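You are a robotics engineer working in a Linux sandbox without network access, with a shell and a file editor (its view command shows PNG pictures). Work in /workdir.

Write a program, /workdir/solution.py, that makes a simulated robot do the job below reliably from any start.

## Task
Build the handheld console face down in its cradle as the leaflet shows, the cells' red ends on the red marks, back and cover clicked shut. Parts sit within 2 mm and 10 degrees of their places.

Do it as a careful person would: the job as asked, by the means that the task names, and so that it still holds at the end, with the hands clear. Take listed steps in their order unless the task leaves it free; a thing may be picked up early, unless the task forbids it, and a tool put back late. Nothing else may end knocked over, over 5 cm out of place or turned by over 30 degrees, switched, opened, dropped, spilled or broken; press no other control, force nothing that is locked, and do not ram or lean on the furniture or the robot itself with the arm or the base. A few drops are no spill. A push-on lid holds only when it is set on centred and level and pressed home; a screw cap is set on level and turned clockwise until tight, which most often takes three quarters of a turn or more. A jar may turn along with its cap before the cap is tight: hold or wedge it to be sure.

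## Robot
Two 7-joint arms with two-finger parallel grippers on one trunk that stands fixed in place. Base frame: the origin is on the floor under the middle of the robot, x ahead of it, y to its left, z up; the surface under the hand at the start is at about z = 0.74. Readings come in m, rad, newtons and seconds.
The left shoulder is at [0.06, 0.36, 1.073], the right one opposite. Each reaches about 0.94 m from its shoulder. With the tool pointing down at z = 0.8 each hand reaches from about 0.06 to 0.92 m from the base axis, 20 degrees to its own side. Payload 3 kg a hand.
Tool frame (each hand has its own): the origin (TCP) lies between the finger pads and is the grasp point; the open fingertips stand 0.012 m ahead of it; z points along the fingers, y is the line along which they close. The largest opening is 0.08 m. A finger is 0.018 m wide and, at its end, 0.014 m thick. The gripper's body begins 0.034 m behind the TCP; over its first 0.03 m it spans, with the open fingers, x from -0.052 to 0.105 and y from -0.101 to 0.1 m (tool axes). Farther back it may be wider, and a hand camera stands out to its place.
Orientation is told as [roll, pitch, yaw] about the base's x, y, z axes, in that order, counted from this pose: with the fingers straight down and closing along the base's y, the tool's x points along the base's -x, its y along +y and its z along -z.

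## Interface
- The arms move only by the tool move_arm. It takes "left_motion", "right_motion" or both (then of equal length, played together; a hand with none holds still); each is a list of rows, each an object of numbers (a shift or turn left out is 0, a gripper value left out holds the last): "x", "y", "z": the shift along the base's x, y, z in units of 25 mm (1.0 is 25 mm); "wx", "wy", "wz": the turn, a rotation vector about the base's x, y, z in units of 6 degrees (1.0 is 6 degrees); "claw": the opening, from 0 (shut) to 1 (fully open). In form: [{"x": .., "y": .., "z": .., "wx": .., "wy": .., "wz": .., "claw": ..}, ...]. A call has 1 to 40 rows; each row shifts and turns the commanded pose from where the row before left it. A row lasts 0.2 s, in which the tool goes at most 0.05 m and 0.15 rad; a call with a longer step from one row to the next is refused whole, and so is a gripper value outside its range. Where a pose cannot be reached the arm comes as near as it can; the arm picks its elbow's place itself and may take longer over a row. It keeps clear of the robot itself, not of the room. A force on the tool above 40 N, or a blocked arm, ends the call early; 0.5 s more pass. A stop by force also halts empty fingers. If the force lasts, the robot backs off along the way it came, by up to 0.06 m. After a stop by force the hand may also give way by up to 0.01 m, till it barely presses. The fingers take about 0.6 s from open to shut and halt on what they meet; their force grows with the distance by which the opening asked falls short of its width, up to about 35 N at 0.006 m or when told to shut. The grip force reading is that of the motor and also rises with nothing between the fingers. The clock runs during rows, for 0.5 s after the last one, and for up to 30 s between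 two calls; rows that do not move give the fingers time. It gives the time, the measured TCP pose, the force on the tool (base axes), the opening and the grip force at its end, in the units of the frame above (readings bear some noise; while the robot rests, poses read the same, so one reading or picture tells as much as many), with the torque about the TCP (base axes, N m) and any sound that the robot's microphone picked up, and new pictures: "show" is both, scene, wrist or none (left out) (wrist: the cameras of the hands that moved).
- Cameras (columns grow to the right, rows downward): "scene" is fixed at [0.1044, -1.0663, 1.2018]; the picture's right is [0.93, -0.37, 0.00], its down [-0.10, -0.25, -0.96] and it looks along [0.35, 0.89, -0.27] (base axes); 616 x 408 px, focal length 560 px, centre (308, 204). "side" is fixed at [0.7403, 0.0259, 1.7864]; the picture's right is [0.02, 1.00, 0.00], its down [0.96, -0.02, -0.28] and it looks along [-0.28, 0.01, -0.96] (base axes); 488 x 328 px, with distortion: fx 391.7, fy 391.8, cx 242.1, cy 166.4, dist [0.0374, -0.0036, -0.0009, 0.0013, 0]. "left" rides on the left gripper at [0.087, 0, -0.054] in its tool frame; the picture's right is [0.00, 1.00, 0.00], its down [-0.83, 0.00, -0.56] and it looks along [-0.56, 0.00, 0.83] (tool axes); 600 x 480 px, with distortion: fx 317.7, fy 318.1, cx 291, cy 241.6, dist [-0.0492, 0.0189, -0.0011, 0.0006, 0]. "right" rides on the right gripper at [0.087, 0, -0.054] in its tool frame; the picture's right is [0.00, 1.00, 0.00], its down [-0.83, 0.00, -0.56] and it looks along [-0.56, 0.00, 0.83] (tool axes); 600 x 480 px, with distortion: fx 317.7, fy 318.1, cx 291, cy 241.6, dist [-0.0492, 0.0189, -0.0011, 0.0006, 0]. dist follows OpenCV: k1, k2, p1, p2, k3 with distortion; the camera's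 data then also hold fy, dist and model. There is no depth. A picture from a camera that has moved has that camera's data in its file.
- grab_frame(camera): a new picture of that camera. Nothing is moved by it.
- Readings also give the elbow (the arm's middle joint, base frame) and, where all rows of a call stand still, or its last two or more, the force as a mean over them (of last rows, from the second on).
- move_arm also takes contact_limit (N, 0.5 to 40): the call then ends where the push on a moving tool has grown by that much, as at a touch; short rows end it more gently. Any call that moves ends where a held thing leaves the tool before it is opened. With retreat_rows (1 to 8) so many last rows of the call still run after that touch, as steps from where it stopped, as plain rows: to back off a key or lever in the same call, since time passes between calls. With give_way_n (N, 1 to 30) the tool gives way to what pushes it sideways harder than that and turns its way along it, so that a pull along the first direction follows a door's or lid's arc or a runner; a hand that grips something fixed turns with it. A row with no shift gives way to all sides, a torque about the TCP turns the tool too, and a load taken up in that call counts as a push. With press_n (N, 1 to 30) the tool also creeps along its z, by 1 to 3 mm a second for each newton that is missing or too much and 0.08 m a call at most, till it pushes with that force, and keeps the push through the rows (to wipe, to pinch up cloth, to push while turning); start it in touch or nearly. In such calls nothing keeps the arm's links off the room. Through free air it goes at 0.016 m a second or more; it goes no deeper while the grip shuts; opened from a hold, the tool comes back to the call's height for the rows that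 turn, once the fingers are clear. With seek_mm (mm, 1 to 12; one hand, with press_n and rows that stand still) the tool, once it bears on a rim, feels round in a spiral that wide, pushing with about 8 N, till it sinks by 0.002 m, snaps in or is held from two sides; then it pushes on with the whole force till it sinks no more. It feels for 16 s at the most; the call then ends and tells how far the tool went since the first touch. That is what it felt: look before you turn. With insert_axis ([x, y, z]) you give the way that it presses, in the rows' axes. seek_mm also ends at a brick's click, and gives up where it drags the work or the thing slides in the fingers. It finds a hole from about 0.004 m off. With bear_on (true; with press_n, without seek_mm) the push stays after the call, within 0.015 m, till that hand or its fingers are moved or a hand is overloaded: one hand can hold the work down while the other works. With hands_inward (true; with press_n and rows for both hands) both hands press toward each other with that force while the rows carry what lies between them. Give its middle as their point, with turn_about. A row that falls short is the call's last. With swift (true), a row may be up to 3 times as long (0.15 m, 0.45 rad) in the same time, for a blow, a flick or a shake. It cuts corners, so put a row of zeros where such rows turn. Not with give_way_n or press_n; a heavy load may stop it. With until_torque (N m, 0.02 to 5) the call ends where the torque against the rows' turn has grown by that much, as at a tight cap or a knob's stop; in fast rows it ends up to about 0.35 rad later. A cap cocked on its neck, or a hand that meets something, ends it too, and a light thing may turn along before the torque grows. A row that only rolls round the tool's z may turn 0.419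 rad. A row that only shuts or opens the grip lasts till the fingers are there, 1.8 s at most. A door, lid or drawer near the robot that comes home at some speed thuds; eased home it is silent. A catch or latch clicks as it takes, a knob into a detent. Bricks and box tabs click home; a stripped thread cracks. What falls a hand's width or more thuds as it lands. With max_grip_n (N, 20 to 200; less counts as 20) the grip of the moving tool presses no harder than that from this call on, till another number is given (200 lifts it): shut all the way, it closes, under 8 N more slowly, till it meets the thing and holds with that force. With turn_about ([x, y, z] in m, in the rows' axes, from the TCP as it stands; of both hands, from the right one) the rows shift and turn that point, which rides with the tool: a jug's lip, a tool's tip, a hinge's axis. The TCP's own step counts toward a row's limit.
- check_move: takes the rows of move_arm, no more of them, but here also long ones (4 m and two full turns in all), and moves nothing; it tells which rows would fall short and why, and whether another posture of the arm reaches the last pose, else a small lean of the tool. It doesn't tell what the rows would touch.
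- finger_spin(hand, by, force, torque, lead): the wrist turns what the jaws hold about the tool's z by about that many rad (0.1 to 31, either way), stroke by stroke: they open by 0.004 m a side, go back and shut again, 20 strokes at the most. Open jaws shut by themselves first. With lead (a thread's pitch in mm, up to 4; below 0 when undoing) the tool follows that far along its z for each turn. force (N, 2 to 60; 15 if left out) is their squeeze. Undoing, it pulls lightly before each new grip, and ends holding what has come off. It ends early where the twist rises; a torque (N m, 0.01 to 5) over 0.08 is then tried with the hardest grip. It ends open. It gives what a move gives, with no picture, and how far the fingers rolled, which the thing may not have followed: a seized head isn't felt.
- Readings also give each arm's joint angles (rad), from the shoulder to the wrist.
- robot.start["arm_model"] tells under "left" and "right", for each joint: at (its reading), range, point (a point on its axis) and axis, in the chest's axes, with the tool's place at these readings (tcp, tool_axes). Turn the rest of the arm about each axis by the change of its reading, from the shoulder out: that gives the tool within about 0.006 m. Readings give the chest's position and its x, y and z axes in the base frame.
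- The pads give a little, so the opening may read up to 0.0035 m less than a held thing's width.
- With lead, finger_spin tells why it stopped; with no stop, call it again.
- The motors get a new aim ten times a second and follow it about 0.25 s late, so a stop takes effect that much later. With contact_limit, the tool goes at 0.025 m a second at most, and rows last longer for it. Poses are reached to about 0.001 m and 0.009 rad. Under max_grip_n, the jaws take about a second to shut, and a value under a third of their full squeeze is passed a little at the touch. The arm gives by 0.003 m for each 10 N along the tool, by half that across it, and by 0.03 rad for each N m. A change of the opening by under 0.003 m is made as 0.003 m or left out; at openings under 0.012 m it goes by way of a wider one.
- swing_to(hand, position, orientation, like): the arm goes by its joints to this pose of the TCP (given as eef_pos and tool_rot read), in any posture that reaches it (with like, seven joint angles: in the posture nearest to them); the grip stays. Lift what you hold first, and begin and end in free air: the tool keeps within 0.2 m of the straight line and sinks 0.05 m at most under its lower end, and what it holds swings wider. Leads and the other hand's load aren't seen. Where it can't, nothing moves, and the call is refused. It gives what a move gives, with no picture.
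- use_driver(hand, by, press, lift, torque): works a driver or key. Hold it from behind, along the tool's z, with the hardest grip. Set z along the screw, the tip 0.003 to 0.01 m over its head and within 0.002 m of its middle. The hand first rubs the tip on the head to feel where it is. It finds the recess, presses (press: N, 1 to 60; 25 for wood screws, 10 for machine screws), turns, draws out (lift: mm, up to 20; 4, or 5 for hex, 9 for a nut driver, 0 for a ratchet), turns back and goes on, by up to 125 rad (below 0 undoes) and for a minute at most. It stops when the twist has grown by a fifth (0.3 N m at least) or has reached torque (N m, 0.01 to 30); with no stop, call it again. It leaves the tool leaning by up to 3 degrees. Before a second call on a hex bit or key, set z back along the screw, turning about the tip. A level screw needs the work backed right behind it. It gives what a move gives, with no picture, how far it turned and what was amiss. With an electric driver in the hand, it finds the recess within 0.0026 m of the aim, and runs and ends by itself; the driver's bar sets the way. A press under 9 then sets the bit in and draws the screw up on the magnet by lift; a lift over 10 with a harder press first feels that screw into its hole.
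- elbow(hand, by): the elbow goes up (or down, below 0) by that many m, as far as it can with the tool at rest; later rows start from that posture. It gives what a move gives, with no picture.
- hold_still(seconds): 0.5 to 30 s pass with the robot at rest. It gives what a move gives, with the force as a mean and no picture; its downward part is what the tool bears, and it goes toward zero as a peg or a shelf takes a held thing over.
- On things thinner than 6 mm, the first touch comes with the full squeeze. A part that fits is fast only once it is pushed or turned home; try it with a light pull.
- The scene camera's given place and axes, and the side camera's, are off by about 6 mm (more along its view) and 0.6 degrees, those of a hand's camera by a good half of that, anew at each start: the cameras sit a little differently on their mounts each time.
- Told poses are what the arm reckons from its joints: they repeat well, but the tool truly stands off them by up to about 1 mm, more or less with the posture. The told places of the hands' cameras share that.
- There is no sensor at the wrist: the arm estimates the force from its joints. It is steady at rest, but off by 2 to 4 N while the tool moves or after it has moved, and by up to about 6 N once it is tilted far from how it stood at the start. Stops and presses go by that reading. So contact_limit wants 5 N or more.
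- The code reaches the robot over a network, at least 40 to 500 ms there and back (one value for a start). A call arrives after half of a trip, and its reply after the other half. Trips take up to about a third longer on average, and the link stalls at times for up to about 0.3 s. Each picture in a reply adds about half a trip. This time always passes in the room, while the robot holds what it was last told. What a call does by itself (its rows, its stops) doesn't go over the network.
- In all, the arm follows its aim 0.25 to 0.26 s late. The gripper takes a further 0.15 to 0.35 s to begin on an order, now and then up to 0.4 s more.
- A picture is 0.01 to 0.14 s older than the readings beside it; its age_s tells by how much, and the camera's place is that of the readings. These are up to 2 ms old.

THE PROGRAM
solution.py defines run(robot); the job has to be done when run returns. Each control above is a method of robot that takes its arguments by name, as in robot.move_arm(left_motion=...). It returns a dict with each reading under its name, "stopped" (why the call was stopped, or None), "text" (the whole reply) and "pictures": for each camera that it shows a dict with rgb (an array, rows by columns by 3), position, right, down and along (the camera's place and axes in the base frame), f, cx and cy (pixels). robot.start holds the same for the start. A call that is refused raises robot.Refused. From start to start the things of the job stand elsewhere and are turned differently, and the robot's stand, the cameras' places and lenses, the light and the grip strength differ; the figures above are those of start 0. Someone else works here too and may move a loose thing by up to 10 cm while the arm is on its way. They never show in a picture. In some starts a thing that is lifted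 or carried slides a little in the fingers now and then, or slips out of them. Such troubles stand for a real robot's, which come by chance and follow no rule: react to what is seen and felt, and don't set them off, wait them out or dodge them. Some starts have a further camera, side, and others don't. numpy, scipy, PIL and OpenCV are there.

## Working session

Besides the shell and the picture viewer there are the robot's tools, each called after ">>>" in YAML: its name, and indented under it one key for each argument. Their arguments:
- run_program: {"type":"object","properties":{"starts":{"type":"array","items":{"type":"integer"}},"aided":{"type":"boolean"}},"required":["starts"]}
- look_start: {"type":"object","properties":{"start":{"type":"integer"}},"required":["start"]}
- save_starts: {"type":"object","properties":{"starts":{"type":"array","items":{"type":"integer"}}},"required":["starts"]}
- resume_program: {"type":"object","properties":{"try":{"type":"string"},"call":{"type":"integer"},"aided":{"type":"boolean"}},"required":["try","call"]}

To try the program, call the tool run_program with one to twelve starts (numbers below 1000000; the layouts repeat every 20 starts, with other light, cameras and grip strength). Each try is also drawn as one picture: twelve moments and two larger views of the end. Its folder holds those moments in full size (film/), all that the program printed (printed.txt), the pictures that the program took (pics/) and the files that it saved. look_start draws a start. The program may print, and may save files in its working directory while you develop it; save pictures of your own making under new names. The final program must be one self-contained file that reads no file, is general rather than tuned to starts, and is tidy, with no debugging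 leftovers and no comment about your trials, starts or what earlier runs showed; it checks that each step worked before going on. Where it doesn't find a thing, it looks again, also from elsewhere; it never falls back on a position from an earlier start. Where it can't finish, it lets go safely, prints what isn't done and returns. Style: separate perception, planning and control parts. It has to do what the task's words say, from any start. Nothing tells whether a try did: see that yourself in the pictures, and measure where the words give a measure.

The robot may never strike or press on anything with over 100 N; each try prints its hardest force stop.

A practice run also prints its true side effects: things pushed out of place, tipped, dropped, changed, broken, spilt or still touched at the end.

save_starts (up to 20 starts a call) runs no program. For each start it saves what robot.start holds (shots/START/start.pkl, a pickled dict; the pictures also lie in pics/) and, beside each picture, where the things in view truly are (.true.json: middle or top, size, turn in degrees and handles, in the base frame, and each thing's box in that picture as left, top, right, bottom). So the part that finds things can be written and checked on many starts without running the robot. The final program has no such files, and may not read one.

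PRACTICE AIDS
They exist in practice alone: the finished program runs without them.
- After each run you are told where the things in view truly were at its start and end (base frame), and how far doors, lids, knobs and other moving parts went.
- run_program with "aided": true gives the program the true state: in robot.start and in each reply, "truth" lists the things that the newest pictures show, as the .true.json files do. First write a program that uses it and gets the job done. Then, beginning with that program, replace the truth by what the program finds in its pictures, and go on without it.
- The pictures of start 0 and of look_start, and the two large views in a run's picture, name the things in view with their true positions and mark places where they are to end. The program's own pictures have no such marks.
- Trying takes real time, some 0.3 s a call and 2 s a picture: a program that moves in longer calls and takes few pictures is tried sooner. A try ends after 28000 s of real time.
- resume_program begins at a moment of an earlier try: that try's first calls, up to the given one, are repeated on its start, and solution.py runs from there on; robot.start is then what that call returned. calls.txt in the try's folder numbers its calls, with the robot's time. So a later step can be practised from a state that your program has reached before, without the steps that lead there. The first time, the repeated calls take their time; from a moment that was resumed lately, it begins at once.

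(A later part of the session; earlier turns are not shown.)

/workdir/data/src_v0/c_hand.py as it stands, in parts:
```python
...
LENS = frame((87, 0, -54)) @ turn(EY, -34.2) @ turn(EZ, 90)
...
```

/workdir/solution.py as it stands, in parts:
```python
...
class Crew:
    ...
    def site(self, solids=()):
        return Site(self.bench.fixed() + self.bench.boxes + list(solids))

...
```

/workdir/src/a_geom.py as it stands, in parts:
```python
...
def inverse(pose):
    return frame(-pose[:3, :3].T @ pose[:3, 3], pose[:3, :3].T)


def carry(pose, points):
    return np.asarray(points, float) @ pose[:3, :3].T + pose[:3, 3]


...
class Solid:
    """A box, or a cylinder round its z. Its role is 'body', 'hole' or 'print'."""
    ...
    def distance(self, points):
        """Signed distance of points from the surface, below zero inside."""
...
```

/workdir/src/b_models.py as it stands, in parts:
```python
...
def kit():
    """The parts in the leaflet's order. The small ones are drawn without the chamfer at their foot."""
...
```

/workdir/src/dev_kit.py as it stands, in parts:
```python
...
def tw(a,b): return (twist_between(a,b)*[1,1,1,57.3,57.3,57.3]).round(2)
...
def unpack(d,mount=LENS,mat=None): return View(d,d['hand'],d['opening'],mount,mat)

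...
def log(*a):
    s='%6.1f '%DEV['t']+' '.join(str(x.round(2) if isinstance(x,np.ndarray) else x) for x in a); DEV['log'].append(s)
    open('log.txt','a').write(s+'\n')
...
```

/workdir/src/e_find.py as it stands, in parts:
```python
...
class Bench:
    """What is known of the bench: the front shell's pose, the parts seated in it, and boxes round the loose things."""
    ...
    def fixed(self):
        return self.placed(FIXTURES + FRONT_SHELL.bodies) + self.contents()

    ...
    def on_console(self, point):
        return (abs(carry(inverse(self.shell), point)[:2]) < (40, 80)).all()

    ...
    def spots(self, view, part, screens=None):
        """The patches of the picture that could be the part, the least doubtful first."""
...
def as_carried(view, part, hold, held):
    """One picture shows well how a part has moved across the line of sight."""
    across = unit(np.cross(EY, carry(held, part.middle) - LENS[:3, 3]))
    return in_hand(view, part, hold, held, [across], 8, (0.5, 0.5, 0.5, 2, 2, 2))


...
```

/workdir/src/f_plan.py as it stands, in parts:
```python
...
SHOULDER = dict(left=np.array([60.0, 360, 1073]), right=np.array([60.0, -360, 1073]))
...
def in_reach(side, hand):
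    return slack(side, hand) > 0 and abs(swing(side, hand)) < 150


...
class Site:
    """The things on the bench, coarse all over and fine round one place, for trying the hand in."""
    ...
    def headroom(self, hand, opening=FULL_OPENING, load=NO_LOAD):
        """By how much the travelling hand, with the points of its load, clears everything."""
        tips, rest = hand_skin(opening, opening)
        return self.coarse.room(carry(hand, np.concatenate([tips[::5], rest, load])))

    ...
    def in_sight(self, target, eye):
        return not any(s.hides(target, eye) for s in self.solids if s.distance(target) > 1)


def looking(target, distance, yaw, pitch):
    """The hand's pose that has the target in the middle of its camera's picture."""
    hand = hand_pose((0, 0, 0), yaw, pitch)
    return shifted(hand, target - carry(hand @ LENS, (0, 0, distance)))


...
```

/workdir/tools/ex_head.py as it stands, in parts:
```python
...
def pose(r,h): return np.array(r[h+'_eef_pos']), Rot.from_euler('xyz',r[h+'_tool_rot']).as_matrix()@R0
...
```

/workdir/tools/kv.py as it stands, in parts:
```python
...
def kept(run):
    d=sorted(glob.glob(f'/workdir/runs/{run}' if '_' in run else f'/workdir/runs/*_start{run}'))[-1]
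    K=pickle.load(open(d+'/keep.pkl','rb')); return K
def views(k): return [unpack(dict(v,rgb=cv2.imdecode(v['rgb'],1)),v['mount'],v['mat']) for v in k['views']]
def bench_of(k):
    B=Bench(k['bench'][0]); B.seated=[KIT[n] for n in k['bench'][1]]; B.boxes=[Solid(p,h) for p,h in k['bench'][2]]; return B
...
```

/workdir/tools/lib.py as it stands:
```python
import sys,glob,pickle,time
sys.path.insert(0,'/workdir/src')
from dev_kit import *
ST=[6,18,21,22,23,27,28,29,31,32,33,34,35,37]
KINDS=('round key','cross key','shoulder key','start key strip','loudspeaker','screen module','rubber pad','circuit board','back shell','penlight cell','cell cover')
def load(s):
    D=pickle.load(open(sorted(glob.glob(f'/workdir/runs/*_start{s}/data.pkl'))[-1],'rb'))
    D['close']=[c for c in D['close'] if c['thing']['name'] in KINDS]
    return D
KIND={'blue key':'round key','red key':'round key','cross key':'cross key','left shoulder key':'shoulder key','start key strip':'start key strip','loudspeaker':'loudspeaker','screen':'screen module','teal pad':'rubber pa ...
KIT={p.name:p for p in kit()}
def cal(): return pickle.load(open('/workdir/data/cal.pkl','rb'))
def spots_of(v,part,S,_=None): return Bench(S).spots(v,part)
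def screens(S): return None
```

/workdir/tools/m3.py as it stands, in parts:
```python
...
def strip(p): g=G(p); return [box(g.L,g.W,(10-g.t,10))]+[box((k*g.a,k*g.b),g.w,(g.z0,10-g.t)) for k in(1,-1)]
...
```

```bash
cd /workdir && cat tools/s2.py tools/kv.py tools/lg.py tools/ed.py; ls runs | tail -30; for s in 1 3 7 10 12; do grep -E "^ *[0-9.]+ +(shell|[A-Z ]+$)" runs/017_start$s/log.txt | awk '/shell \[/{printf "%s ", $0 ~ /shell/ ? "" : ""; gsub(/[\[\]]/," "); printf "z%s ", $5; next} {printf "| %s ", $2}'; echo; done
```

```text
from kv import *
def wide(B,V,blockers):
    shape,seat,covers=B.landmark(); bl=covers+list(blockers)
    run=np.arange(-1.5,1.6,0.5)
    poses=[B.shell@level(x,y,0,yaw)@seat for yaw in np.arange(-2.7,2.71,0.3) for x in run for y in run]
    sc=supports(V,shape,poses,bl); p=poses[sc.argmax()]
    p,s=fit(V,shape,p,stiffness((1,1,0.7,0.1,0.1,0.4)),(3,3,2,2,2,2),bl)
    return p@inverse(seat),s
for run in sys.argv[1].split(','):
    K=kept('017_start'+run); out=[]
    t0=time.time()
    for k in K:
        if k['tag'] in('shell','check'):
            B=bench_of(k); part=KIT[k['part']]; V=views(k)
            bl=part.shape.placed(B.shell@part.seat) if k['tag']=='check' else []
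            p,s=wide(B,V,bl); d=tw(B.shell,p); o=tw(k['shell'],p)
            out.append('%s%s(%.1f,%.1f,%.1f,%.1f|%.2f)%s'%(k['part'][:3] if k['tag']=='shell' else '', '' if k['tag']=='shell' else 'c',d[0],d[1],d[2],d[5],s,'!' if abs(o[5])>0.2 or max(abs(o[:2]))>0.3 else ''))
    print(run,' '.join(out),round(time.time()-t0))
# kv.py RUN tags part [max] [half] [plain]: draws the kept views
from lib import *
def kept(run):
    d=sorted(glob.glob(f'/workdir/runs/{run}' if '_' in run else f'/workdir/runs/*_start{run}'))[-1]
    K=pickle.load(open(d+'/keep.pkl','rb')); return K
def views(k): return [unpack(dict(v,rgb=cv2.imdecode(v['rgb'],1)),v['mount'],v['mat']) for v in k['views']]
def bench_of(k):
    B=Bench(k['bench'][0]); B.seated=[KIT[n] for n in k['bench'][1]]; B.boxes=[Solid(p,h) for p,h in k['bench'][2]]; return B
if __name__=='__main__':
    K=kept(sys.argv[1]); tags=sys.argv[2].split(','); parts=sys.argv[3].split(','); rng=[float(x) for x in sys.argv[4].split(':')] if len(sys.argv)>4 else [0,1e9]
    half=float(sys.argv[5]) if len(sys.argv)>5 else 0; plain=len(sys.argv)>6; ims=[]
    for k in K:
        if k['tag'] in tags and any(p in k.get('part','') for p in parts) and rng[0]<=k['t']<=rng[1]:
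            for v in views(k):
                if 'pose' in k and half>=0:
                    part=KIT[k['part']]; im=draw(v,[] if plain else [(part.shape,k['pose'])],carry(k['pose'],part.middle),half or part.shape.radius*1.15+8,330)
                else: im=draw(v,[],size=440)
                ims.append(label(im,'%s %s %.0f'%(k['tag'],k.get('part',''),k['t'])))
    ims=ims[:16]; grid(ims,min(len(ims),4 if half>=0 else 3),'kv'); print(len(ims))
# lg.py RUNGLOB [from part]: short form of the logs
import sys,glob,re
for d in sorted(glob.glob('/workdir/runs/'+sys.argv[1]+'*')):
    print('==',d.split('/')[-1]); cur=''; on=len(sys.argv)<3
    for l in open(d+'/log.txt'):
        t,s=l[:7].strip(),l[7:].strip()
        if s.isupper() and not s.startswith(('SETB','CHECK')):
            if cur and on: print(cur)
            on=on or s.startswith(sys.argv[2].upper()); cur=t+' '+s[:9]+':'; continue
        n=[float(x) for x in re.findall(r'-?\d+\.?\d*',s)]
        if s.startswith('seen'):
            if n[3]>4 or n[5]<0.42: cur+=' seen(%.0f,%.0f,%.0f t%.0f s%.2f w%.1f)'%(*n[:4],n[5],n[6])
        elif s.startswith('plan'): w=s.split(); cur+=' '+w[1][:4]+w[2][0].upper()+' '+w[8]+' d'+w[12]+(' NOBOX' if 'nobox' in s else ' tight' if 'tight' in s else '')
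        elif s.startswith('CHECK'): cur+=' CHECK(%.1f,%.1f,%.1f|%.0f,%.0f,%.0f|%.2f)'%tuple(n[:7])
        elif s.startswith('hover'):
            if max(map(abs,n[:3]))>0.45 or max(map(abs,n[3:6]))>2.5 or n[6]<0.25: cur+=' HOVER'+str(n[:7])
        elif s.startswith('lifted'):
            if max(map(abs,n[:2]))>0.45 or abs(n[2])>1.2 or max(map(abs,n[3:6]))>2.5 or n[6]<0.25: cur+=' LIFT'+str(n[:7])
        elif s.startswith('refined'):
            if max(map(abs,n[:3]))>1.5 or n[6]<0.35: cur+=' REF'+str(n[:7])
        elif s.startswith('shell'):
            if max(map(abs,n[:3]))>1.5 or n[6]<0.25: cur+=' SHELL'+str(n[:7])
        elif s.startswith('settle'):
            if n[0]>12: cur+=' settle%d(%.1f,%.1f,%.1f)'%tuple(n[:4])
        elif s.startswith(('gripped','down','touch ','then','left off','right shell','left shell')): pass
        elif s.startswith('>>'): cur+=' >>'+re.sub(r'; the commanded.*?(\||$)','',s[2:]).replace('the force on the tool changed by as much as was asked','contact')[:110]
        else: cur+=' ['+s[:150]+']'
    print(cur)
def sub(f,a,b):
    f='/workdir/'+f; t=open(f).read(); assert t.count(a)==1,(f,a,t.count(a)); open(f,'w').write(t.replace(a,b))
012_start29
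012_start31
012_start32
012_start33
012_start34
012_start35
012_start37
013_start0
013_start5
014_start5
014_start9
015_start5
016_start5
017_start0
017_start1
017_start10
017_start11
017_start12
017_start2
017_start3
017_start4
017_start6
017_start7
017_start8
017_start9
018_start11
019_start11
020_start11
021_start11
022_start11
| BLUE  z0.23 | RED  z0.21 | CROSS  z0.2 | LEFT  z0.51  z0.62 | RIGHT  z0.19 | START  z0.24 | LOUDSPEAKER  z0.53 | SCREEN  z0.21 | TEAL  z0.16 | PURPLE  z0.09  z0.08  z0.07 | CIRCUIT  z0.12 | BACK  z0.31 | NEAR  z-0.37 | FAR  z-0.19 | COVER  z-0.43  z-0.2 
| BLUE  z0.43 | RED  z-0.13 | CROSS  z-0.02 | LEFT  z0.05 | RIGHT  z0.14 | START  z0.36 | LOUDSPEAKER  z0.48 | SCREEN  z0.21 | TEAL  z-0. | PURPLE  z0.13  z0.17 | CIRCUIT  z0.2 | BACK  z0.31 | NEAR  z-0.27 | FAR  z-0.22 | COVER  z-0.34 
| BLUE  z0.44 | RED  z0.45 | CROSS  z0.12 | LEFT  z0.11 | RIGHT  z0.44 | START  z0.09 | LOUDSPEAKER  z0.43 | SCREEN  z0.31 | TEAL  z0.08 | PURPLE  z0.16 | CIRCUIT  z0.01 | BACK  z0.12 | NEAR  z-0.4 | FAR  z-0.02 | COVER  z-0. 
| BLUE  z0.51 | RED  z0.27 | CROSS  z0.41 | LEFT  z0.68 | RIGHT  z0.42  z0.43 | START  z0.29 | LOUDSPEAKER  z0.29 | SCREEN  z0.34 | TEAL  z0.27 | PURPLE  z0.31 | CIRCUIT  z0.09 | BACK  z0.07 | NEAR  z-0.43 | FAR  z-0.28 | COVER  z-0.29 
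| BLUE  z-0.04 | RED  z0. | CROSS  z0.21 | LEFT  z-0.07 | RIGHT  z0.3 | START  z0.28 | LOUDSPEAKER  z0.  z0. | SCREEN  z-0.08 | TEAL  z-0.08 | PURPLE  z0.37 | CIRCUIT  z0.03 | BACK  z-0.03 | NOT | NOT  z1.5  z-0.2 | NOT | NEAR  z-0.48  z-0.33 | FAR  z-0.32 | COVER  z-0.16 
```

```bash
cd /workdir && cat tools/lib.py; cat > tools/v1.py <<'E'
from kv import *
for run,loc,r in (('017_start2',(123,-234,-16),10),('017_start8',(-54,370,0),39)):
    K=kept(run); k=K[-1]; B=bench_of(k); site=Site(B.fixed()+B.boxes); P=carry(B.shell,loc); print(run,B.shell[:3,3],P)
    print([ (carry(inverse(B.shell),b.pose[:3,3]).round(),b.half.round(),round(b.distance(P),1)) for b in B.boxes if b.distance(P)<60])
    for side in SHOULDER:
        for d in (110+r,160+r,220+r):
            O=[looking(P,d,yaw,pitch) for yaw in range(0,360,20) for pitch in (34,22,8,-8)]
            a=[p for p in O if in_reach(side,p)]; b=[p for p in a if site.headroom(p)>5]; c=[p for p in b if site.in_sight(P,carry(p,LENS[:3,3]))]
            print(side,d,len(a),len(b),len(c))
E
OMP_NUM_THREADS=1 python3 tools/v1.py; python3 tools/lg.py 017_start8 cover | cut -c1-900; python3 tools/lg.py 017_start2 loud | cut -c1-1200
```

```text
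import sys,glob,pickle,time
sys.path.insert(0,'/workdir/src')
from dev_kit import *
ST=[6,18,21,22,23,27,28,29,31,32,33,34,35,37]
KINDS=('round key','cross key','shoulder key','start key strip','loudspeaker','screen module','rubber pad','circuit board','back shell','penlight cell','cell cover')
def load(s):
    D=pickle.load(open(sorted(glob.glob(f'/workdir/runs/*_start{s}/data.pkl'))[-1],'rb'))
    D['close']=[c for c in D['close'] if c['thing']['name'] in KINDS]
    return D
KIND={'blue key':'round key','red key':'round key','cross key':'cross key','left shoulder key':'shoulder key','start key strip':'start key strip','loudspeaker':'loudspeaker','screen':'screen module','teal pad':'rubber pad','purple pad':'rubber pad','circuit board':'circuit board','back shell':'back shell','near cell':'penlight cell','cover':'cell cover'}
KIT={p.name:p for p in kit()}
def cal(): return pickle.load(open('/workdir/data/cal.pkl','rb'))
def spots_of(v,part,S,_=None): return Bench(S).spots(v,part)
def screens(S): return None
017_start2 [736.18 141.54 759.7 ] [859.29 -92.4  743.7 ]
[(array([  71., -189.,    8.]), array([25., 35., 14.]), np.float64(30.8)), (array([  77., -189.,    8.]), array([24., 34., 14.]), np.float64(27.0)), (array([ 120., -235.,   -0.]), array([9., 9., 6.]), np.float64(10.0))]
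left 120 0 0 0
left 170 2 2 0
left 230 2 2 0
right 120 8 0 0
right 170 7 7 0
right 230 12 12 0
017_start8 [637.02  41.33 760.1 ] [582.86 411.3  760.11]
[(array([-53., 371.,  -6.]), array([26., 38., 14.]), np.float64(-8.0)), (array([-43., 375.,  -7.]), array([26., 22., 13.]), np.float64(-6.2)), (array([-57., 359.,   8.]), array([43., 24., 14.]), np.float64(-6.0)), (array([-58., 367.,   8.]), array([24., 35., 14.]), np.float64(-6.0)), (array([-58., 367.,   8.]), array([24., 35., 14.]), np.float64(-6.0))]
left 149 60 60 60
left 199 60 60 60
left 259 60 60 60
right 149 0 0 0
right 199 1 1 1
right 259 2 2 2
== 017_start8
1388.1 COVER: [SETBACK a place cannot be seen] >> stops so far: 1, the hardest at 40 N [SETBACK a place cannot be seen] >> stops so far: 1, the hardest at 40 N [SETBACK a place cannot be seen] >> stops so far: 1, the hardest at 40 N [SETBACK a place cannot be seen] >> stops so far: 1, the hardest at 40 N [SETBACK a place cannot be seen] >> stops so far: 1, the hardest at 40 N [SETBACK a place cannot be seen] >> stops so far: 1, the hardest at 40 N [SETBACK a place cannot be seen] >> stops so far: 1, the hardest at 40 N [SETBACK a place cannot be seen] >> stops so far: 1, the hardest at 40 N [SETBACK a place cannot be seen] >> stops so far: 1, the hardest at 40 N [SETBACK a place cannot be seen] >> stops so far: 1, the hardest at 40 N [SETBACK a place cannot be seen] >> stops so far: 1, the hardest at 40 N [SETBACK a place cannot be seen] >> stops so far: 1, the hardest at 40 N [SETBACK a
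1441.3 GAVE UP: >> stops so far: 1, the hardest at 40 N
== 017_start2
496.2 LOUDSPEAK: [lost from sight at [ 123.69 -233.81   -0.4 ]] seen(-141,103,2 t0 s0.13 w-4.1) seen(-44,184,1 t57 s0.13 w-2.1) [nothing at [-231.9   301.06  -14.4 ]] [lost from sight at [ 123.28 -233.98   -0.4 ]] seen(-134,189,59 t90 s0.13 w-2.4) [nothing at [-235.46  245.93  -14.4 ]]
596.3 UNWIND [-: [to [0.059, -0.504, -0.473, 2.724, -0.288, 0.894, -0.182] [-0.4  -0.1  -0.2  -0.11 -0.11  0.11]] seen(-43,183,5 t180 s0.10 w-2.5) [lost from sight at [ 124.27 -234.57   -0.4 ]] seen(-134,189,58 t90 s0.14 w-2.2) seen(-140,82,14 t180 s0.09 w-4.0) seen(-43,181,10 t143 s0.13 w-2.6)
752.3 GAVE UP:
```

```bash
cd /workdir && cat > tools/v1.py <<'E'
from kv import *
def state(run,k):
    D=pickle.load(open(f'/workdir/runs/{run}/state{k}.pkl','rb')); B=Bench(D['shell']); B.boxes=[Solid(p,h) for p,h in D['boxes']]; B.seated=kit()[:k]
    return B,[unpack(dict(v,rgb=cv2.imdecode(v['rgb'],1)),v['mount'],v['mat']) for v in D['overview']]
for run,k in (('017_start2',6),('017_start8',14)):
    B,V=state(run,k); part=kit()[k]; site=Site(B.fixed()+B.boxes); r=part.shape.radius
    S=sorted(sum((B.spots(v,part) for v in V),[]),key=lambda s:s.doubt)[:3]; print(run,[(round(s.doubt,2),carry(inverse(B.shell),s.middle).round()) for s in S])
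    P=S[0].middle
    print([ (carry(inverse(B.shell),b.pose[:3,3]).round(),b.half.round(),round(b.distance(P),1)) for b in B.boxes if b.distance(P)<60])
    for side in SHOULDER:
        for d in (110+r,135+r,160+r,220+r):
            O=[(yaw,pitch,looking(P,d,yaw,pitch)) for yaw in range(0,360,20) for pitch in (34,22,8,-8,-22)]
            a=[p for p in O if in_reach(side,p[2])]; b=[p for p in a if site.headroom(p[2])>5]; c=[p for p in b if site.in_sight(P,carry(p[2],LENS[:3,3]))]
            print(side,round(d),len(a),len(b),len(c),[p[:2] for p in c] if len(c)<14 else '')
E
OMP_NUM_THREADS=1 python3 tools/v1.py
```

```text
017_start2 [(np.float64(0.11), array([ 122., -233.,   -0.])), (np.float64(0.13), array([ 122., -236.,   -0.])), (np.float64(0.32), array([ 121., -235.,   -0.]))]
[(array([  71., -189.,    8.]), array([35., 25., 14.]), np.float64(27.7)), (array([  77., -188.,    8.]), array([34., 24., 14.]), np.float64(23.7)), (array([ 120., -235.,   -0.]), array([10.,  8.,  6.]), np.float64(-5.6)), (array([  72., -192.,    4.]), array([17., 33., 10.]), np.float64(33.2)), (array([  60., -193.,   -0.]), array([ 9., 34.,  6.]), np.float64(48.2)), (array([  60., -193.,   -0.]), array([ 9., 34.,  6.]), np.float64(48.2))]
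left 120 1 0 0 []
left 145 2 2 2 [(140, 34), (160, 34)]
left 170 2 2 2 [(140, 34), (160, 34)]
left 230 7 7 5 [(0, -22), (140, 34), (160, 34), (180, 34), (300, -22)]
right 120 13 3 3 [(0, -22), (20, -22), (40, -22)]
right 145 12 12 11 [(0, -22), (20, -22), (40, -22), (60, -22), (140, 34), (160, 34), (160, 22), (180, 34), (180, 22), (200, 34), (200, 22)]
right 170 15 15 13 [(0, -22), (20, -8), (20, -22), (40, -22), (60, -22), (80, -22), (140, 34), (160, 34), (160, 22), (180, 34), (180, 22), (200, 34), (200, 22)]
right 230 19 19 17 
017_start8 [(np.float64(0.22), array([-54., 370.,  -7.])), (np.float64(0.38), array([-63., 371.,  -7.])), (np.float64(0.47), array([-59., 359.,   7.]))]
[(array([-53., 371.,  -6.]), array([26., 38., 14.]), np.float64(-12.6)), (array([-43., 375.,  -7.]), array([26., 22., 13.]), np.float64(-11.0)), (array([-57., 359.,   8.]), array([43., 24., 14.]), np.float64(1.4)), (array([-58., 367.,   8.]), array([24., 35., 14.]), np.float64(1.4)), (array([-58., 367.,   8.]), array([24., 35., 14.]), np.float64(1.4))]
left 149 75 75 0 []
left 174 75 75 0 []
left 199 75 75 0 []
left 259 74 74 0 []
right 149 0 0 0 []
right 174 0 0 0 []
right 199 0 0 0 []
right 259 5 5 0 []
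```

```bash
cd /workdir && for s in 0 1 2 3 4 6 7 8 9 10 11 12; do awk -v S=$s '/^ *[0-9.]+ [A-Z][A-Z ]+$/{p=$2" "$3} /left the tool|has slid|thud|was lost/{print S, p, $0}' runs/017_start$s/log.txt | cut -c1-170; done; grep -h " plan SEAT" runs/017_start{1,3,7,10}/log.txt | cut -c8-120 | head -32
```

```text
1 LEFT SHOULDER  382.8      >> stopped in row 11 (left hand): the held thing left the tool; the commanded pose is now the measured one
1 LEFT SHOULDER  382.8   SETBACK the part was lost
1 PURPLE PAD  884.8   SETBACK the part has slid in the fingers
1 PURPLE PAD  924.0   SETBACK the part has slid in the fingers
3 PURPLE PAD  885.8   SETBACK the part has slid in the fingers
4 START KEY  457.8      >> stopped in row 12 (right hand): the held thing left the tool; the commanded pose is now the measured one
4 START KEY  457.8   SETBACK the part was lost
7 PURPLE PAD  807.6      >> stopped in row 3 (right hand): the held thing left the tool; the commanded pose is now the measured one
8 CROSS KEY  296.4      >> stopped in row 14 (right hand): the held thing left the tool; the commanded pose is now the measured one
8 CROSS KEY  296.4   SETBACK the part was lost
9 LEFT SHOULDER  334.9      >> stopped in row 3 (left hand): the held thing left the tool; the commanded pose is now the measured one
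9 LEFT SHOULDER  334.9   SETBACK the part was lost
9 TEAL PAD  920.5   SETBACK the part was lost
10 RIGHT SHOULDER  472.5   SETBACK the part has slid in the fingers
11 RIGHT SHOULDER  481.2   SETBACK the part has slid in the fingers
11 PURPLE PAD  798.8      >> stopped in row 2 (right hand): the held thing left the tool; the commanded pose is now the measured one
11 NEAR CELL 1107.1   SETBACK the part was lost
11 NEAR CELL 1111.7      >> heard: thud
12 RIGHT SHOULDER  508.5      >> stopped in row 22 (right hand): the held thing left the tool; the commanded pose is now the measured one
12 RIGHT SHOULDER  508.5   SETBACK the part was lost
12 LOUDSPEAKER   739.8   SETBACK the part has slid in the fingers
12 NEAR CELL 1427.2   SETBACK the part has slid in the fingers
  plan SEAT right w 13 open 22 lean 5>5 yaw 88>128 drop 2.0 tcp [ 0.9  0.1 19.8]  
  plan SEAT right w 13 open 17.0 lean 0>0 yaw 128>120 drop 8.5 tcp [ 0.   0.  19.8]  
  plan SEAT right w 28 open 37 lean 0>0 yaw 74>60 drop 8.5 tcp [ 0.   0.  19.8]  
  plan SEAT left w 9 open 18 lean 5>5 yaw 30>-90 drop 0.0 tcp [ 0.   1.2 18.8]  
  plan SEAT left w 9 open 18 lean 5>5 yaw -5>-90 drop 0.0 tcp [ 0.   1.2 18.8]  
  plan SEAT right w 9 open 18 lean 0>0 yaw 165>90 drop 0.0 tcp [ 0.   0.  18.3]  
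  plan SEAT right w 9 open 18 lean 0>0 yaw 141>90 drop 9.0 tcp [ 0.   0.  19.8]  
  plan SEAT right w 13.8 open 22.8 lean 0>0 yaw 31>30 drop 5.2 tcp [ 0.   0.  17.8]  
  plan SEAT right w 62 open 71 lean 0>0 yaw 0>0 drop 2.6 tcp [-4.5  0.  15.1]  
  plan SEAT right w 33 open 42 lean 0>0 yaw 90>90 drop 5.5 tcp [ 0.   0.  11.8]  
  plan SEAT right w 33 open 42 lean 0>0 yaw 90>90 drop 6.3 tcp [ 0.   8.  11.8]  
  plan SEAT right w 33 open 42 lean 0>0 yaw 90>90 drop 6.3 tcp [ 0.   8.  11.8]  
  plan SEAT right w 33 open 42 lean 0>0 yaw 90>90 drop 6.3 tcp [ 0.   8.  11.8]  
  plan SEAT left w 13.5 open 22.5 lean 0>0 yaw -90>-90 drop 0.0 tcp [12.2  0.  14.8]  
  plan SEAT left w 58 open 67 lean 0>0 yaw -77>-180 drop 0.0 tcp [ 0.   0.  25.7]  
  plan SEAT left w 50 open 59 lean 0>0 yaw -0>-180 drop 5.1 tcp [ 0.   0.  17.7]  
  plan SEAT left w 50 open 59 lean 0>0 yaw -180>-180 drop 5.1 tcp [ 0.   0.  17.7]  
  plan SEAT left w 64 open 73 lean 0>0 yaw -27>0 drop 0.0 tcp [ 0.   0.  17.2]  
  plan SEAT left w 64 open 73 lean 0>0 yaw -27>0 drop 0.0 tcp [ 0.   0.  17.2]  
  plan SEAT right w 13 open 22 lean 5>5 yaw 124>128 drop 2.0 tcp [-0.7 -0.6 19.8]  
  plan SEAT right w 13 open 22 lean 0>0 yaw 74>90 drop 8.5 tcp [ 0.   0.  19.8]  
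  plan SEAT right w 28 open 37 lean 0>0 yaw -10>60 drop 8.5 tcp [ 0.   0.  19.8]  
  plan SEAT right w 9 open 18 lean 5>5 yaw -165>90 drop 0.0 tcp [ 0.   1.2 18.8]  
  plan SEAT right w 9 open 18 lean 0>0 yaw 75>90 drop 0.0 tcp [ 0.   0.  18.3]  
  plan SEAT right w 9 open 18 lean 0>0 yaw 0>90 drop 9.0 tcp [ 0.   0.  19.8]  
  plan SEAT right w 13.8 open 22.8 lean 0>0 yaw -0>30 drop 5.2 tcp [ 0.   0.  17.8]  
  plan SEAT right w 62 open 71 lean 0>0 yaw 0>0 drop 2.6 tcp [-4.5  0.  15.1]  
  plan SEAT right w 33 open 42 lean 0>0 yaw 90>90 drop 5.5 tcp [ 0.   0.  11.8]  
  plan SEAT right w 33 open 42 lean 0>0 yaw 90>90 drop 6.3 tcp [-0.  -8.  11.8]  
  plan SEAT right w 33 open 42 lean 0>0 yaw 90>90 drop 6.3 tcp [-0.  -8.  11.8]  
  plan SEAT left w 55.6 open 64.6 lean 0>0 yaw 0>0 drop 0.0 tcp [12.2  0.  14.8]  
  plan SEAT left w 58 open 67 lean 0>0 yaw 5>-180 drop 0.0 tcp [ 0.   0.  25.7]  
```

```bash
cd /workdir && cat > tools/v2.py <<'E'
from kv import *
def dist(part,a,b): return np.linalg.norm(carry(a, part.shape.hull) - carry(b, part.shape.hull), axis=1).mean()
R={}
for s in (0,1,2,3,4,6,7,8,9,10,11,12):
    K=kept('017_start%d'%s); lift=None
    for k in K:
        if k['tag']=='lifted': lift=k
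        if k['tag']=='hover':
            part=KIT[k['part']]; v=views(k)[0]; held=k['held']
            hold=min(part.holds,key=lambda h:abs(h.width-v.opening-1.5)+ (0 if not h.soft else 5*abs(abs(held[1,0])-(h.width==33))))
            a,sa=as_carried(views(lift)[0],part,hold,held); b,sb=as_carried(v,part,hold,held)
            R.setdefault(part.name,[]).append((s,dist(part,held,a),dist(part,held,b),dist(part,a,b),sb))
            if dist(part,held,b)>0.8: print(s,part.name,round(k['t']),'held>lift',tw(held,a),'held>hover',tw(held,b),'%.2f %.2f %.2f sup %.2f'%R[part.name][-1][1:])
for n,r in R.items():
    r=np.array(r); print(n.ljust(20),'h-hover',np.sort(r[:,2])[-6:],'lift-hover',np.sort(r[:,3])[-6:],'sup',np.sort(r[:,4])[:2])
E
OMP_NUM_THREADS=1 python3 tools/v2.py
```

```text
1 purple pad 876 held>lift [ 0.56 -0.04 -0.19  2.28  0.2   0.4 ] held>hover [ 0.77  0.   -0.24  2.53  0.21  0.06] 0.71 0.92 0.24 sup 0.39
1 purple pad 916 held>lift [ 0.67 -0.04 -0.56  0.27  0.44  0.19] held>hover [ 0.8  -0.06 -0.65  0.55  0.4   0.42] 0.85 1.02 0.17 sup 0.39
1 purple pad 956 held>lift [ 0.55 -0.08 -0.28  1.87  0.87  0.52] held>hover [ 0.69 -0.08 -0.36  1.94  0.86  0.52] 0.66 0.81 0.16 sup 0.37
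3 purple pad 877 held>lift [ 0.7   0.12 -0.62  0.22  0.53  0.33] held>hover [ 0.75  0.05 -0.62  0.32  0.45  0.22] 0.93 0.96 0.09 sup 0.38
8 right shoulder key 474 held>lift [-0.07 -0.1  -0.02  0.21 -0.73  0.27] held>hover [ 0.65 -0.11  0.98 -0.06 -2.02  0.23] 0.19 1.19 1.23 sup 0.41
8 right shoulder key 519 held>lift [-0.01 -0.12 -0.01 -0.28 -1.83  0.34] held>hover [-0.72  0.12 -0.75 -0.03 -1.07  0.33] 0.31 1.05 1.07 sup 0.42
10 right shoulder key 463 held>lift [ 0.26 -0.   -0.11  0.05 -0.4  -0.09] held>hover [ 1.03 -0.09  1.49  0.07  0.48  0.24] 0.33 1.78 1.74 sup 0.43
10 purple pad 823 held>lift [ 0.55 -0.07 -0.47 -0.19  0.37 -0.25] held>hover [ 0.67 -0.09 -0.57 -0.17  0.43 -0.22] 0.71 0.87 0.16 sup 0.44
11 right shoulder key 472 held>lift [-0.1   0.13  0.06 -0.37 -0.4  -0.34] held>hover [ 0.55  0.02  1.07 -0.26  0.47  0.33] 0.19 1.18 1.17 sup 0.30
12 loudspeaker 726 held>lift [ 0.01  0.01 -0.01 -0.1  -0.03 -0.  ] held>hover [ 0.52 -0.05  0.85  0.12  0.43 -0.  ] 0.02 0.98 0.99 sup 0.63
12 near cell 1410 held>lift [ 0.15 -0.   -0.14  0.05 -0.3  -0.12] held>hover [ 1.04  0.22  1.07 -0.61 -0.18  0.11] 0.24 1.56 1.55 sup 0.49
12 cover 1671 held>lift [-0.5   0.07  0.31 -0.74 -0.46 -0.23] held>hover [-0.6   0.19  0.4  -1.17 -0.35 -0.41] 0.62 0.81 0.24 sup 0.56
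blue key             h-hover [0.15 0.21 0.21 0.23 0.24 0.27] lift-hover [0.12 0.13 0.15 0.16 0.16 0.19] sup [0.4  0.44]
red key              h-hover [0.14 0.15 0.16 0.17 0.25 0.26] lift-hover [0.12 0.13 0.21 0.24 0.3  0.31] sup [0.39 0.39]
cross key            h-hover [0.19 0.24 0.24 0.32 0.36 0.6 ] lift-hover [0.18 0.19 0.24 0.25 0.3  0.49] sup [0.25 0.33]
left shoulder key    h-hover [0.25 0.25 0.26 0.35 0.35 0.41] lift-hover [0.12 0.15 0.15 0.17 0.2  0.33] sup [0.25 0.25]
right shoulder key   h-hover [0.38 0.42 1.05 1.18 1.19 1.78] lift-hover [0.35 0.37 1.07 1.17 1.23 1.74] sup [0.29 0.3 ]
start key strip      h-hover [0.41 0.48 0.48 0.52 0.55 0.62] lift-hover [0.3  0.31 0.36 0.38 0.54 0.62] sup [0.2  0.36]
loudspeaker          h-hover [0.15 0.18 0.19 0.26 0.29 0.98] lift-hover [0.07 0.1  0.11 0.19 0.22 0.99] sup [0.48 0.5 ]
screen               h-hover [0.13 0.14 0.19 0.4  0.53 0.54] lift-hover [0.07 0.08 0.09 0.11 0.17 0.2 ] sup [0.59 0.61]
teal pad             h-hover [0.4  0.41 0.43 0.53 0.64 0.67] lift-hover [0.21 0.22 0.23 0.26 0.38 0.53] sup [0.39 0.45]
purple pad           h-hover [0.8  0.81 0.87 0.92 0.96 1.02] lift-hover [0.17 0.24 0.25 0.28 0.43 0.51] sup [0.34 0.35]
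circuit board        h-hover [0.06 0.1  0.11 0.12 0.13 0.13] lift-hover [0.05 0.05 0.09 0.11 0.12 0.17] sup [0.51 0.54]
back shell           h-hover [0.15 0.17 0.23 0.31 0.48 0.5 ] lift-hover [0.15 0.16 0.23 0.25 0.25 0.29] sup [0.3  0.37]
near cell            h-hover [0.28 0.35 0.37 0.4  0.56 1.56] lift-hover [0.26 0.32 0.36 0.41 0.63 1.55] sup [0.49 0.54]
far cell             h-hover [0.16 0.19 0.3  0.41 0.44 0.48] lift-hover [0.41 0.48 0.51 0.57 0.61 0.66] sup [0.43 0.44]
cover                h-hover [0.17 0.2  0.23 0.23 0.51 0.81] lift-hover [0.18 0.19 0.2  0.21 0.24 0.44] sup [0.49 0.53]
```

```bash
cd /workdir && cat > tools/v2.py <<'E'
from kv import *
def dist(part,a,b): return np.linalg.norm(carry(a, part.shape.hull) - carry(b, part.shape.hull), axis=1).mean()
R={}
for s in (0,1,2,3,4,6,7,8,9,10,11,12):
    K=kept('017_start%d'%s); lift=None
    for k in K:
        if k['tag']=='lifted': lift=k
        if k['tag']=='hover': hov=k
        if k['tag']=='down':
            part=KIT[k['part']]; v=views(k)[0]; held=hov['held']; B=bench_of(k)
            if not B.on_console(k['pose'][:3,3]): continue
            hold=min(part.holds,key=lambda h:abs(h.width-v.opening-1.5)+ (0 if not h.soft else 5*abs(abs(held[1,0])-(h.width==33))))
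            a,sa=as_carried(views(lift)[0],part,hold,held); b,sb=as_carried(v,part,hold,held)
            R.setdefault(part.name,[]).append((s,dist(part,held,a),dist(part,held,b),dist(part,a,b),sb))
            if dist(part,a,b)>0.7: print(s,part.name,round(k['t']),'held>lift',tw(held,a),'held>down',tw(held,b),'%.2f %.2f %.2f sup %.2f'%R[part.name][-1][1:])
for n,r in R.items():
    r=np.array(r); print(n.ljust(20),'lift-down',np.sort(r[:,3])[-6:],'sup',np.sort(r[:,4])[:2])
E
OMP_NUM_THREADS=1 python3 tools/v2.py
```

```text
11 teal pad 756 held>lift [-0.09 -0.02  0.07  0.48 -0.03  0.18] held>down [ 0.5  -0.02 -0.44  0.35 -0.37  0.22] 0.14 0.69 0.79 sup 0.48
blue key             lift-down [0.13 0.17 0.17 0.2  0.24 0.25] sup [0.32 0.33]
red key              lift-down [0.2  0.21 0.21 0.27 0.29 0.3 ] sup [0.44 0.44]
cross key            lift-down [0.21 0.22 0.22 0.24 0.28 0.29] sup [0.3  0.38]
left shoulder key    lift-down [0.22 0.27 0.34 0.35 0.39 0.48] sup [0.16 0.21]
right shoulder key   lift-down [0.26 0.27 0.28 0.29 0.31 0.49] sup [0.22 0.23]
start key strip      lift-down [0.21 0.28 0.3  0.31 0.47 0.62] sup [0.43 0.45]
loudspeaker          lift-down [0.07 0.08 0.1  0.13 0.13 0.18] sup [0.54 0.58]
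screen               lift-down [0.07 0.1  0.1  0.1  0.18 0.25] sup [0.61 0.63]
teal pad             lift-down [0.42 0.45 0.49 0.52 0.57 0.79] sup [0.48 0.48]
purple pad           lift-down [0.19 0.21 0.21 0.3  0.49 0.54] sup [0.35 0.4 ]
circuit board        lift-down [0.09 0.12 0.14 0.15 0.27 0.51] sup [0.61 0.62]
back shell           lift-down [0.22 0.22 0.26 0.27 0.36 0.49] sup [0.3  0.33]
near cell            lift-down [0.34 0.34 0.35 0.37 0.55 0.57] sup [0.56 0.56]
far cell             lift-down [0.19 0.34 0.37 0.45 0.46 0.66] sup [0.45 0.55]
cover                lift-down [0.08 0.09 0.14 0.15 0.25 0.36] sup [0.47 0.57]
```

```bash
cd /workdir && python3 tools/lg.py 017_start4 start | cut -c1-700; OMP_NUM_THREADS=1 python3 tools/kv.py 017_start4 seen start 460:520 30
```

```text
== 017_start4
419.6 START KEY: SEATR 0>0 d9.0 >> stopped in row 12 (right hand): the held thing left the tool [SETBACK the part was lost] seen(-28,-53,12 t98 s0.46 w0.6) [SETBACK no grasp was found] seen(-27,-52,11 t90 s0.34 w0.8) seen(-26,-52,8 t90 s0.27 w-0.4) seen(72,-350,-2 t130 s0.12 w-2.3) seen(-27,-52,10 t89 s0.35 w-0.2) [SETBACK no grasp was found] seen(-26,-52,8 t116 s0.25 w-1.9) seen(-29,-52,-0 t90 s0.21 w-1.2) seen(57,-352,-10 t90 s-0.02 w-2.4)
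750.1 UNWIND [-: [to [-0.173, -0.466, -0.234, 2.728, -0.138, 0.874, -0.295] [ 0.    0.2  -0.2  -0.11  0.11  0.11]] [SHORT right [ 429.1 -413.3  975.6] [ 29.1   90.7  -24.7  -11.67 -13.16  82.63] -22 [2.058, 0.108, -2.314, 2.384, -2.868, -0.574, 1.23]]
770.4 UNWIND [2: [to [-0.168, -0.468, -0.239, 2.73, -0.143, 0.873, -0.29] [-0.3   0.1   0.   -0.11  0.    0.  ]] seen(-28,-52,11 t98 s0.41 w0.5) [SETBACK no grasp was found] seen(-28,-52,7 t90 s0.27 w-0.1) [nothing at [ -45.37 -517.97  -13.  ]] [nothing at [-239.8  -248.93  -13.  ]] seen(-26,-51,9 t90 s0.28 w-0.3) seen(67,-341,-8 t69 s0.12 w-2.3) [nothing at [-39.23 228.07   1.  ]] seen(-29,-52,5 t93 s0.13 w-1.6)
995.2 UNWIND [-: [to [0.061, -0.51, -0.475, 2.726, -0.288, 0.897, -0.18] [-0.65 -0.17 -0.1   0.    0.   -0.11]] [nothing at [ -41.18 -513.98  -13.  ]] [nothing at [-39.77 228.99   1.  ]] seen(64,-338,-10 t90 s-0.01 w-2.4)
1061.6 GAVE UP:
6
```

View /workdir/view/kv.png

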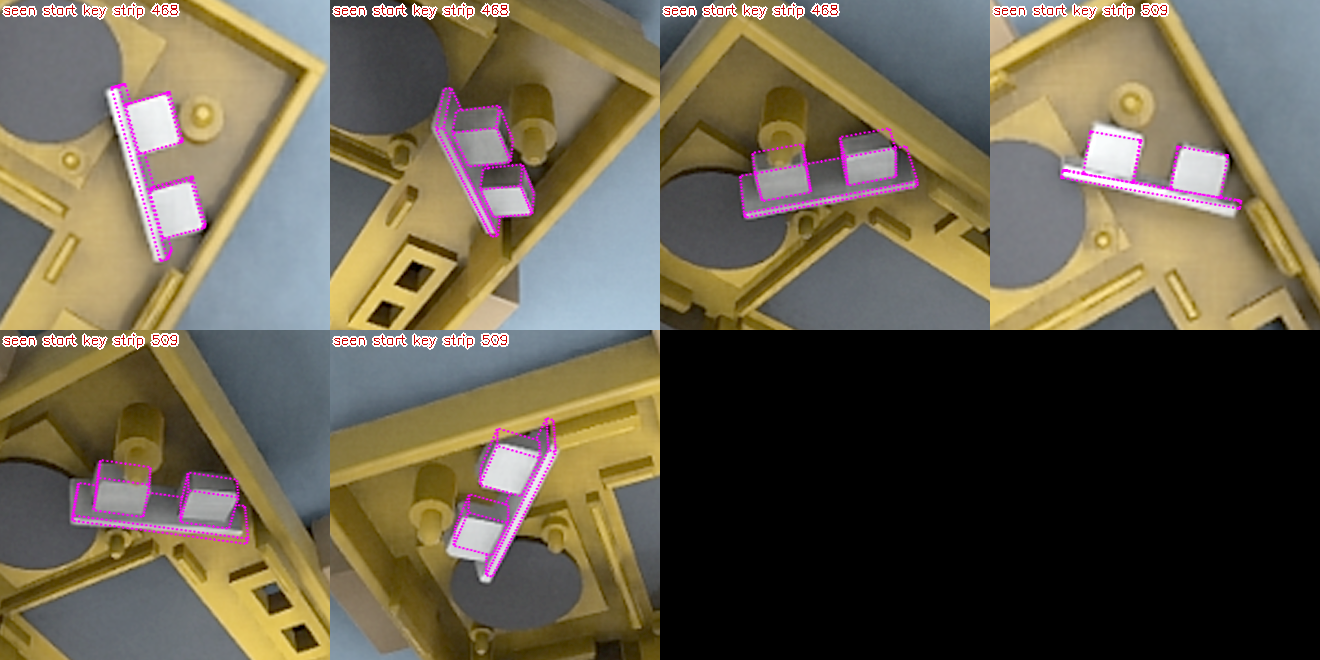

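```bash
cd /workdir && grep -h -A3 -B1 pressed runs/017_start8/log.txt | cut -c1-230 | head -24; for s in 1 3 7 10 12; do echo == $s; grep -E "pressed|CHECK|heard" runs/017_start$s/log.txt | tail -24 | awk '/pressed/{printf "P%s ",$0; next} /heard/{printf "SNAP "; next} {print}' | sed -E 's/ +/ /g; s/P ?[0-9.]+ pressed/P/g; s/TRUE.*//' | grep -E "^(P|SNAP)" | cut -c1-220; done
```

```text
1185.0      >> stopped in row 7 (left hand): the force on the tool changed by as much as was asked; the commanded pose now lies on the row's line, as far along as the tool got
1187.8    pressed 12 [ 0.76 -0.69 -0.3 ] [-1.5  0.3 11.9]
1190.7      >> heard: snap
1190.7    pressed 24 [ 0.56 -0.59 -1.4 ] [-4.8  2.7 24.5]
1192.0      >> stops so far: 1, the hardest at 40 N | stopped in row 2 (left hand): the force on the tool passed its limit at 40 N (the readings are from after the stop); the commanded pose is now the measured one
1195.2      >> stops so far: 1, the hardest at 40 N
1197.7      >> stops so far: 1, the hardest at 40 N
--
1288.8      >> heard: snap | stops so far: 1, the hardest at 40 N
1288.8    pressed 12 [ 0.16 -0.78 -6.  ] [ 1.3  1.6 12.5]
1290.7      >> stops so far: 1, the hardest at 40 N
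1293.8      >> stops so far: 1, the hardest at 40 N
1296.3      >> stops so far: 1, the hardest at 40 N
--
1376.5      >> heard: snap | stops so far: 1, the hardest at 40 N
1376.5    pressed 12 [ 1.26 -0.49 -5.7 ] [ 1.9  1.8 10.3]
1378.3      >> stops so far: 1, the hardest at 40 N
1381.9      >> stops so far: 1, the hardest at 40 N
1384.4      >> stops so far: 1, the hardest at 40 N
== 1
P 12 [ 0.43 -0.55 0. ] [-1.6 1.6 11.5] SNAP P 24 [ 0.13 -0.55 -1.3 ] [-7.9 6.5 25.1] 1152.0 CHECK [ 0.22 0.04 -1.4 ] [-0.2 0.1 -0. ] 0.55 
SNAP P 12 [ 0.83 -1.05 -5.8 ] [-0.2 1.7 10.9] 1241.8 CHECK [-0.16 0.17 0.07] [ 0.7 -0.4 0. ] 0.44 
SNAP P 12 [ 1.23 0.14 -5.8 ] [ 2.6 1.8 10.1] 1309.1 CHECK [0.22 0.1 0.25] [0.5 0.6 0.5] 0.45 
P 12 [ 0.53 -0.45 -0.3 ] [-2.4 2.9 11.6] SNAP P 24 [ 0.53 -0.35 -1.3 ] [-7. 6.2 22.9] 1451.7 CHECK [-0.14 0.17 1.14] [0.3 2.4 0.1] 0.42 
== 3
P 12 [ 1.05 -0.24 -0.4 ] [-3.9 0. 11.7] SNAP P 24 [ 1.05 -0.14 -1.3 ] [-8.3 2.7 24.7] 1092.2 CHECK [-0.36 0.21 0.04] [-0.1 0.4 -0.2] 0.54 
SNAP P 12 [ 0.85 0.07 -6. ] [-2.4 1.4 11.7] 1177.3 CHECK [-0.14 0.03 1.03] [-0.1 0. -0.3] 0.51 
SNAP P 12 [ 0.75 -0.56 -5.9 ] [-1. 1. 12.7] 1262.8 CHECK [0.3 0.13 0.44] [0.9 0.7 0.1] 0.55 
P 12 [ 0.55 0.46 -0.2 ] [-2. 1.2 12.3] SNAP P 24 [ 1.25 0.36 -1.5 ] [-5.8 3.4 24.2] 1397.6 CHECK [-0.03 0.28 0.68] [0.2 1.3 0.5] 0.41 
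== 7
P 12 [ 1.15 -0.65 -0.1 ] [-2.4 -0.4 13.3] SNAP P 24 [ 0.95 -0.55 -1.4 ] [-7.3 3.7 23.8] 990.1 CHECK [ 0.39 -0.02 -1.06] [-0.1 0.2 0. ] 0.55 
SNAP P 12 [ 0.75 -0.07 -5.8 ] [-2. 0.8 12.4] 1084.9 CHECK [-0.11 -0.21 -0.08] [ 0.9 -0.2 -0.1] 0.42 
SNAP P 12 [ 1.65 0.07 -5.7 ] [ 0.5 1.7 11.6] 1156.7 CHECK [0.16 0.26 0.03] [0.7 0.4 0.1] 0.44 
P 12 [ 0.25 -0.55 -0.4 ] [-0.7 0.1 11.9] SNAP P 24 [ 0.15 -0.75 -1.5 ] [-7.2 3.9 25. ] 1242.5 CHECK [0.17 0.09 0.47] [-0.3 2.5 -0.3] 0.39 
== 10
P 12 [ 1.37 -1.24 0.1 ] [-3.6 1.8 12. ] SNAP P 24 [ 0.97 -1.24 -1.1 ] [-8.5 4.3 25.4] 983.9 CHECK [-0.38 0.04 -0.1 ] [-0.1 0.2 0. ] 0.51 
SNAP P 12 [ 0.97 -0.13 -5.7 ] [-1.8 2.2 12.4] 1072.7 CHECK [-0.16 0.27 0.61] [-0.5 -0.5 -0.4] 0.49 
SNAP P 12 [ 0.37 0.16 -5.6 ] [-3.3 1. 11.8] 1147.9 CHECK [0.03 0.2 0.39] [ 0.8 0.1 -0. ] 0.53 
P 12 [ 1.07 -0.64 -0.1 ] [ 0.8 1.4 10.8] SNAP P 24 [ 0.57 -0.44 -1.4 ] [-5.5 5.4 22.7] 1227.4 CHECK [-0.06 -0.05 0.5 ] [-0.3 1. -0.1] 0.44 
== 12
P 12 [ 0.45 -0.31 0.3 ] [-7. 4.3 11.8] SNAP P 24 [ 0.25 -0.31 -0.9 ] [-13.1 9.1 24.4] 1151.5 CHECK [ 0.63 -0.05 -1.7 ] [-0.2 0.1 -0. ] 0.51 
P 12 [ 0.45 0.49 -0.8 ] [-4. 1.5 12.1] P 24 [ 0.75 -0.01 -1.1 ] [-10.1 5.2 24.5] P 30 [ 0.85 -0.01 -1.2 ] [-12.6 6.8 29.8] 1361.6 CHECK [ 0.19 0.04 -0.63] [-0.1 0.2 -0. ] 0.48 
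SNAP P 12 [ 1.25 -0.12 -5.6 ] [-4.1 5.3 11.8] 1520.9 CHECK [-0.04 0.11 0.31] [-1. -0.1 -0.1] 0.37 
SNAP P 12 [ 1.15 -0.3 -5.6 ] [-5.1 3. 11.9] 1616.5 CHECK [0.24 0.21 0.78] [-0.9 0.2 1.2] 0.45 
P 12 [ 0.25 -0.51 0. ] [-1.2 0.9 11.2] SNAP P 24 [ 0.25 -0.21 -1.1 ] [-7. 5. 23.7] 1767.5 CHECK [0.11 0.16 0.23] [-0.2 1. -0.1] 0.36 
```

```bash
cd /workdir && python3 - <<'E'
import re,glob,numpy as np
np.set_printoptions(precision=1,suppress=True,linewidth=200)
R={}
for d in glob.glob('runs/017_*'):
    for l in open(d+'/log.txt'):
        s=l[7:].strip()
        if re.fullmatch('[A-Z ]+',s) and s not in('NOT SEATED','GAVE UP'): p=s
        if s.startswith('CHECK'): R.setdefault(p,[]).append([float(x) for x in re.findall(r'-?\d+\.?\d*',s)][:7])
for p,r in R.items():
    r=np.array(r); print(p[:12].ljust(12),'xy',np.sort(np.hypot(r[:,0],r[:,1]))[-3:],'z',np.sort(r[:,2])[[0,1,-4,-3,-2,-1]],'tilt',np.sort(np.hypot(r[:,3],r[:,4]))[-4:],'sup',(100*np.sort(r[:,6])[:3]).round())
E
```

```text
BLUE KEY     xy [0.4 0.5 0.7] z [-0.4 -0.4 -0.1 -0.  -0.   0. ] tilt [1.4 1.4 1.5 1.7] sup [70. 71. 72.]
RED KEY      xy [0.6 0.6 0.7] z [-0.4 -0.2  0.   0.   0.   0. ] tilt [2.8 3.6 4.4 4.5] sup [ 5. 11. 64.]
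CROSS KEY    xy [0.4 0.5 0.5] z [-0.6 -0.4 -0.1 -0.1 -0.1  0.2] tilt [0.8 0.8 2.2 2.6] sup [58. 65. 66.]
LEFT SHOULDE xy [0.4 0.4 0.5] z [0.1 0.1 0.2 0.3 0.4 0.5] tilt [0.7 1.  1.6 2.8] sup [41. 43. 46.]
RIGHT SHOULD xy [0.5 0.6 0.7] z [-0.1 -0.   0.1  0.2  0.3  0.4] tilt [0.8 0.8 1.2 1.5] sup [42. 42. 43.]
START KEY ST xy [0.3 0.4 0.6] z [0.1 0.1 0.2 0.2 0.3 0.4] tilt [0.6 1.1 1.2 2.5] sup [60. 65. 70.]
LOUDSPEAKER  xy [0.3 0.4 0.4] z [-0.1  0.1  0.2  0.2  0.3  0.3] tilt [1.6 1.6 1.8 2.3] sup [56. 57. 58.]
SCREEN       xy [0.3 0.4 0.5] z [-0.4  0.2  0.3  0.3  0.4  0.5] tilt [0.4 0.4 0.8 1.1] sup [60. 66. 67.]
TEAL PAD     xy [0.3 0.5 0.5] z [0.1 0.1 0.3 0.4 0.4 1.7] tilt [0.9 1.  1.2 3.3] sup [54. 55. 58.]
PURPLE PAD   xy [0.2 0.3 0.5] z [0.1 0.2 0.3 0.3 0.5 2.4] tilt [1.  1.1 2.2 5.2] sup [43. 50. 53.]
CIRCUIT BOAR xy [0.4 0.4 0.5] z [0.1 0.3 0.4 0.5 0.5 0.5] tilt [0.2 0.2 0.3 0.4] sup [57. 58. 60.]
BACK SHELL   xy [0.6 0.6 0.8] z [-1.8 -1.7  0.9  1.1  1.3  1.3] tilt [0.4 0.4 0.4 0.4] sup [48. 49. 49.]
NEAR CELL    xy [0.3 0.4 0.6] z [-0.1  0.1  6.   6.2  6.4  6.5] tilt [1.  2.3 2.8 3.6] sup [ 9. 37. 39.]
FAR CELL     xy [0.3 0.3 0.4] z [0.  0.2 6.2 6.2 6.5 6.9] tilt [0.9 1.  1.1 1.5] sup [44. 44. 45.]
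COVER        xy [0.4 0.4 0.5] z [0.2 0.5 1.8 1.8 2.1 2.1] tilt [1.5 1.8 2.4 2.5] sup [36. 38. 39.]
```

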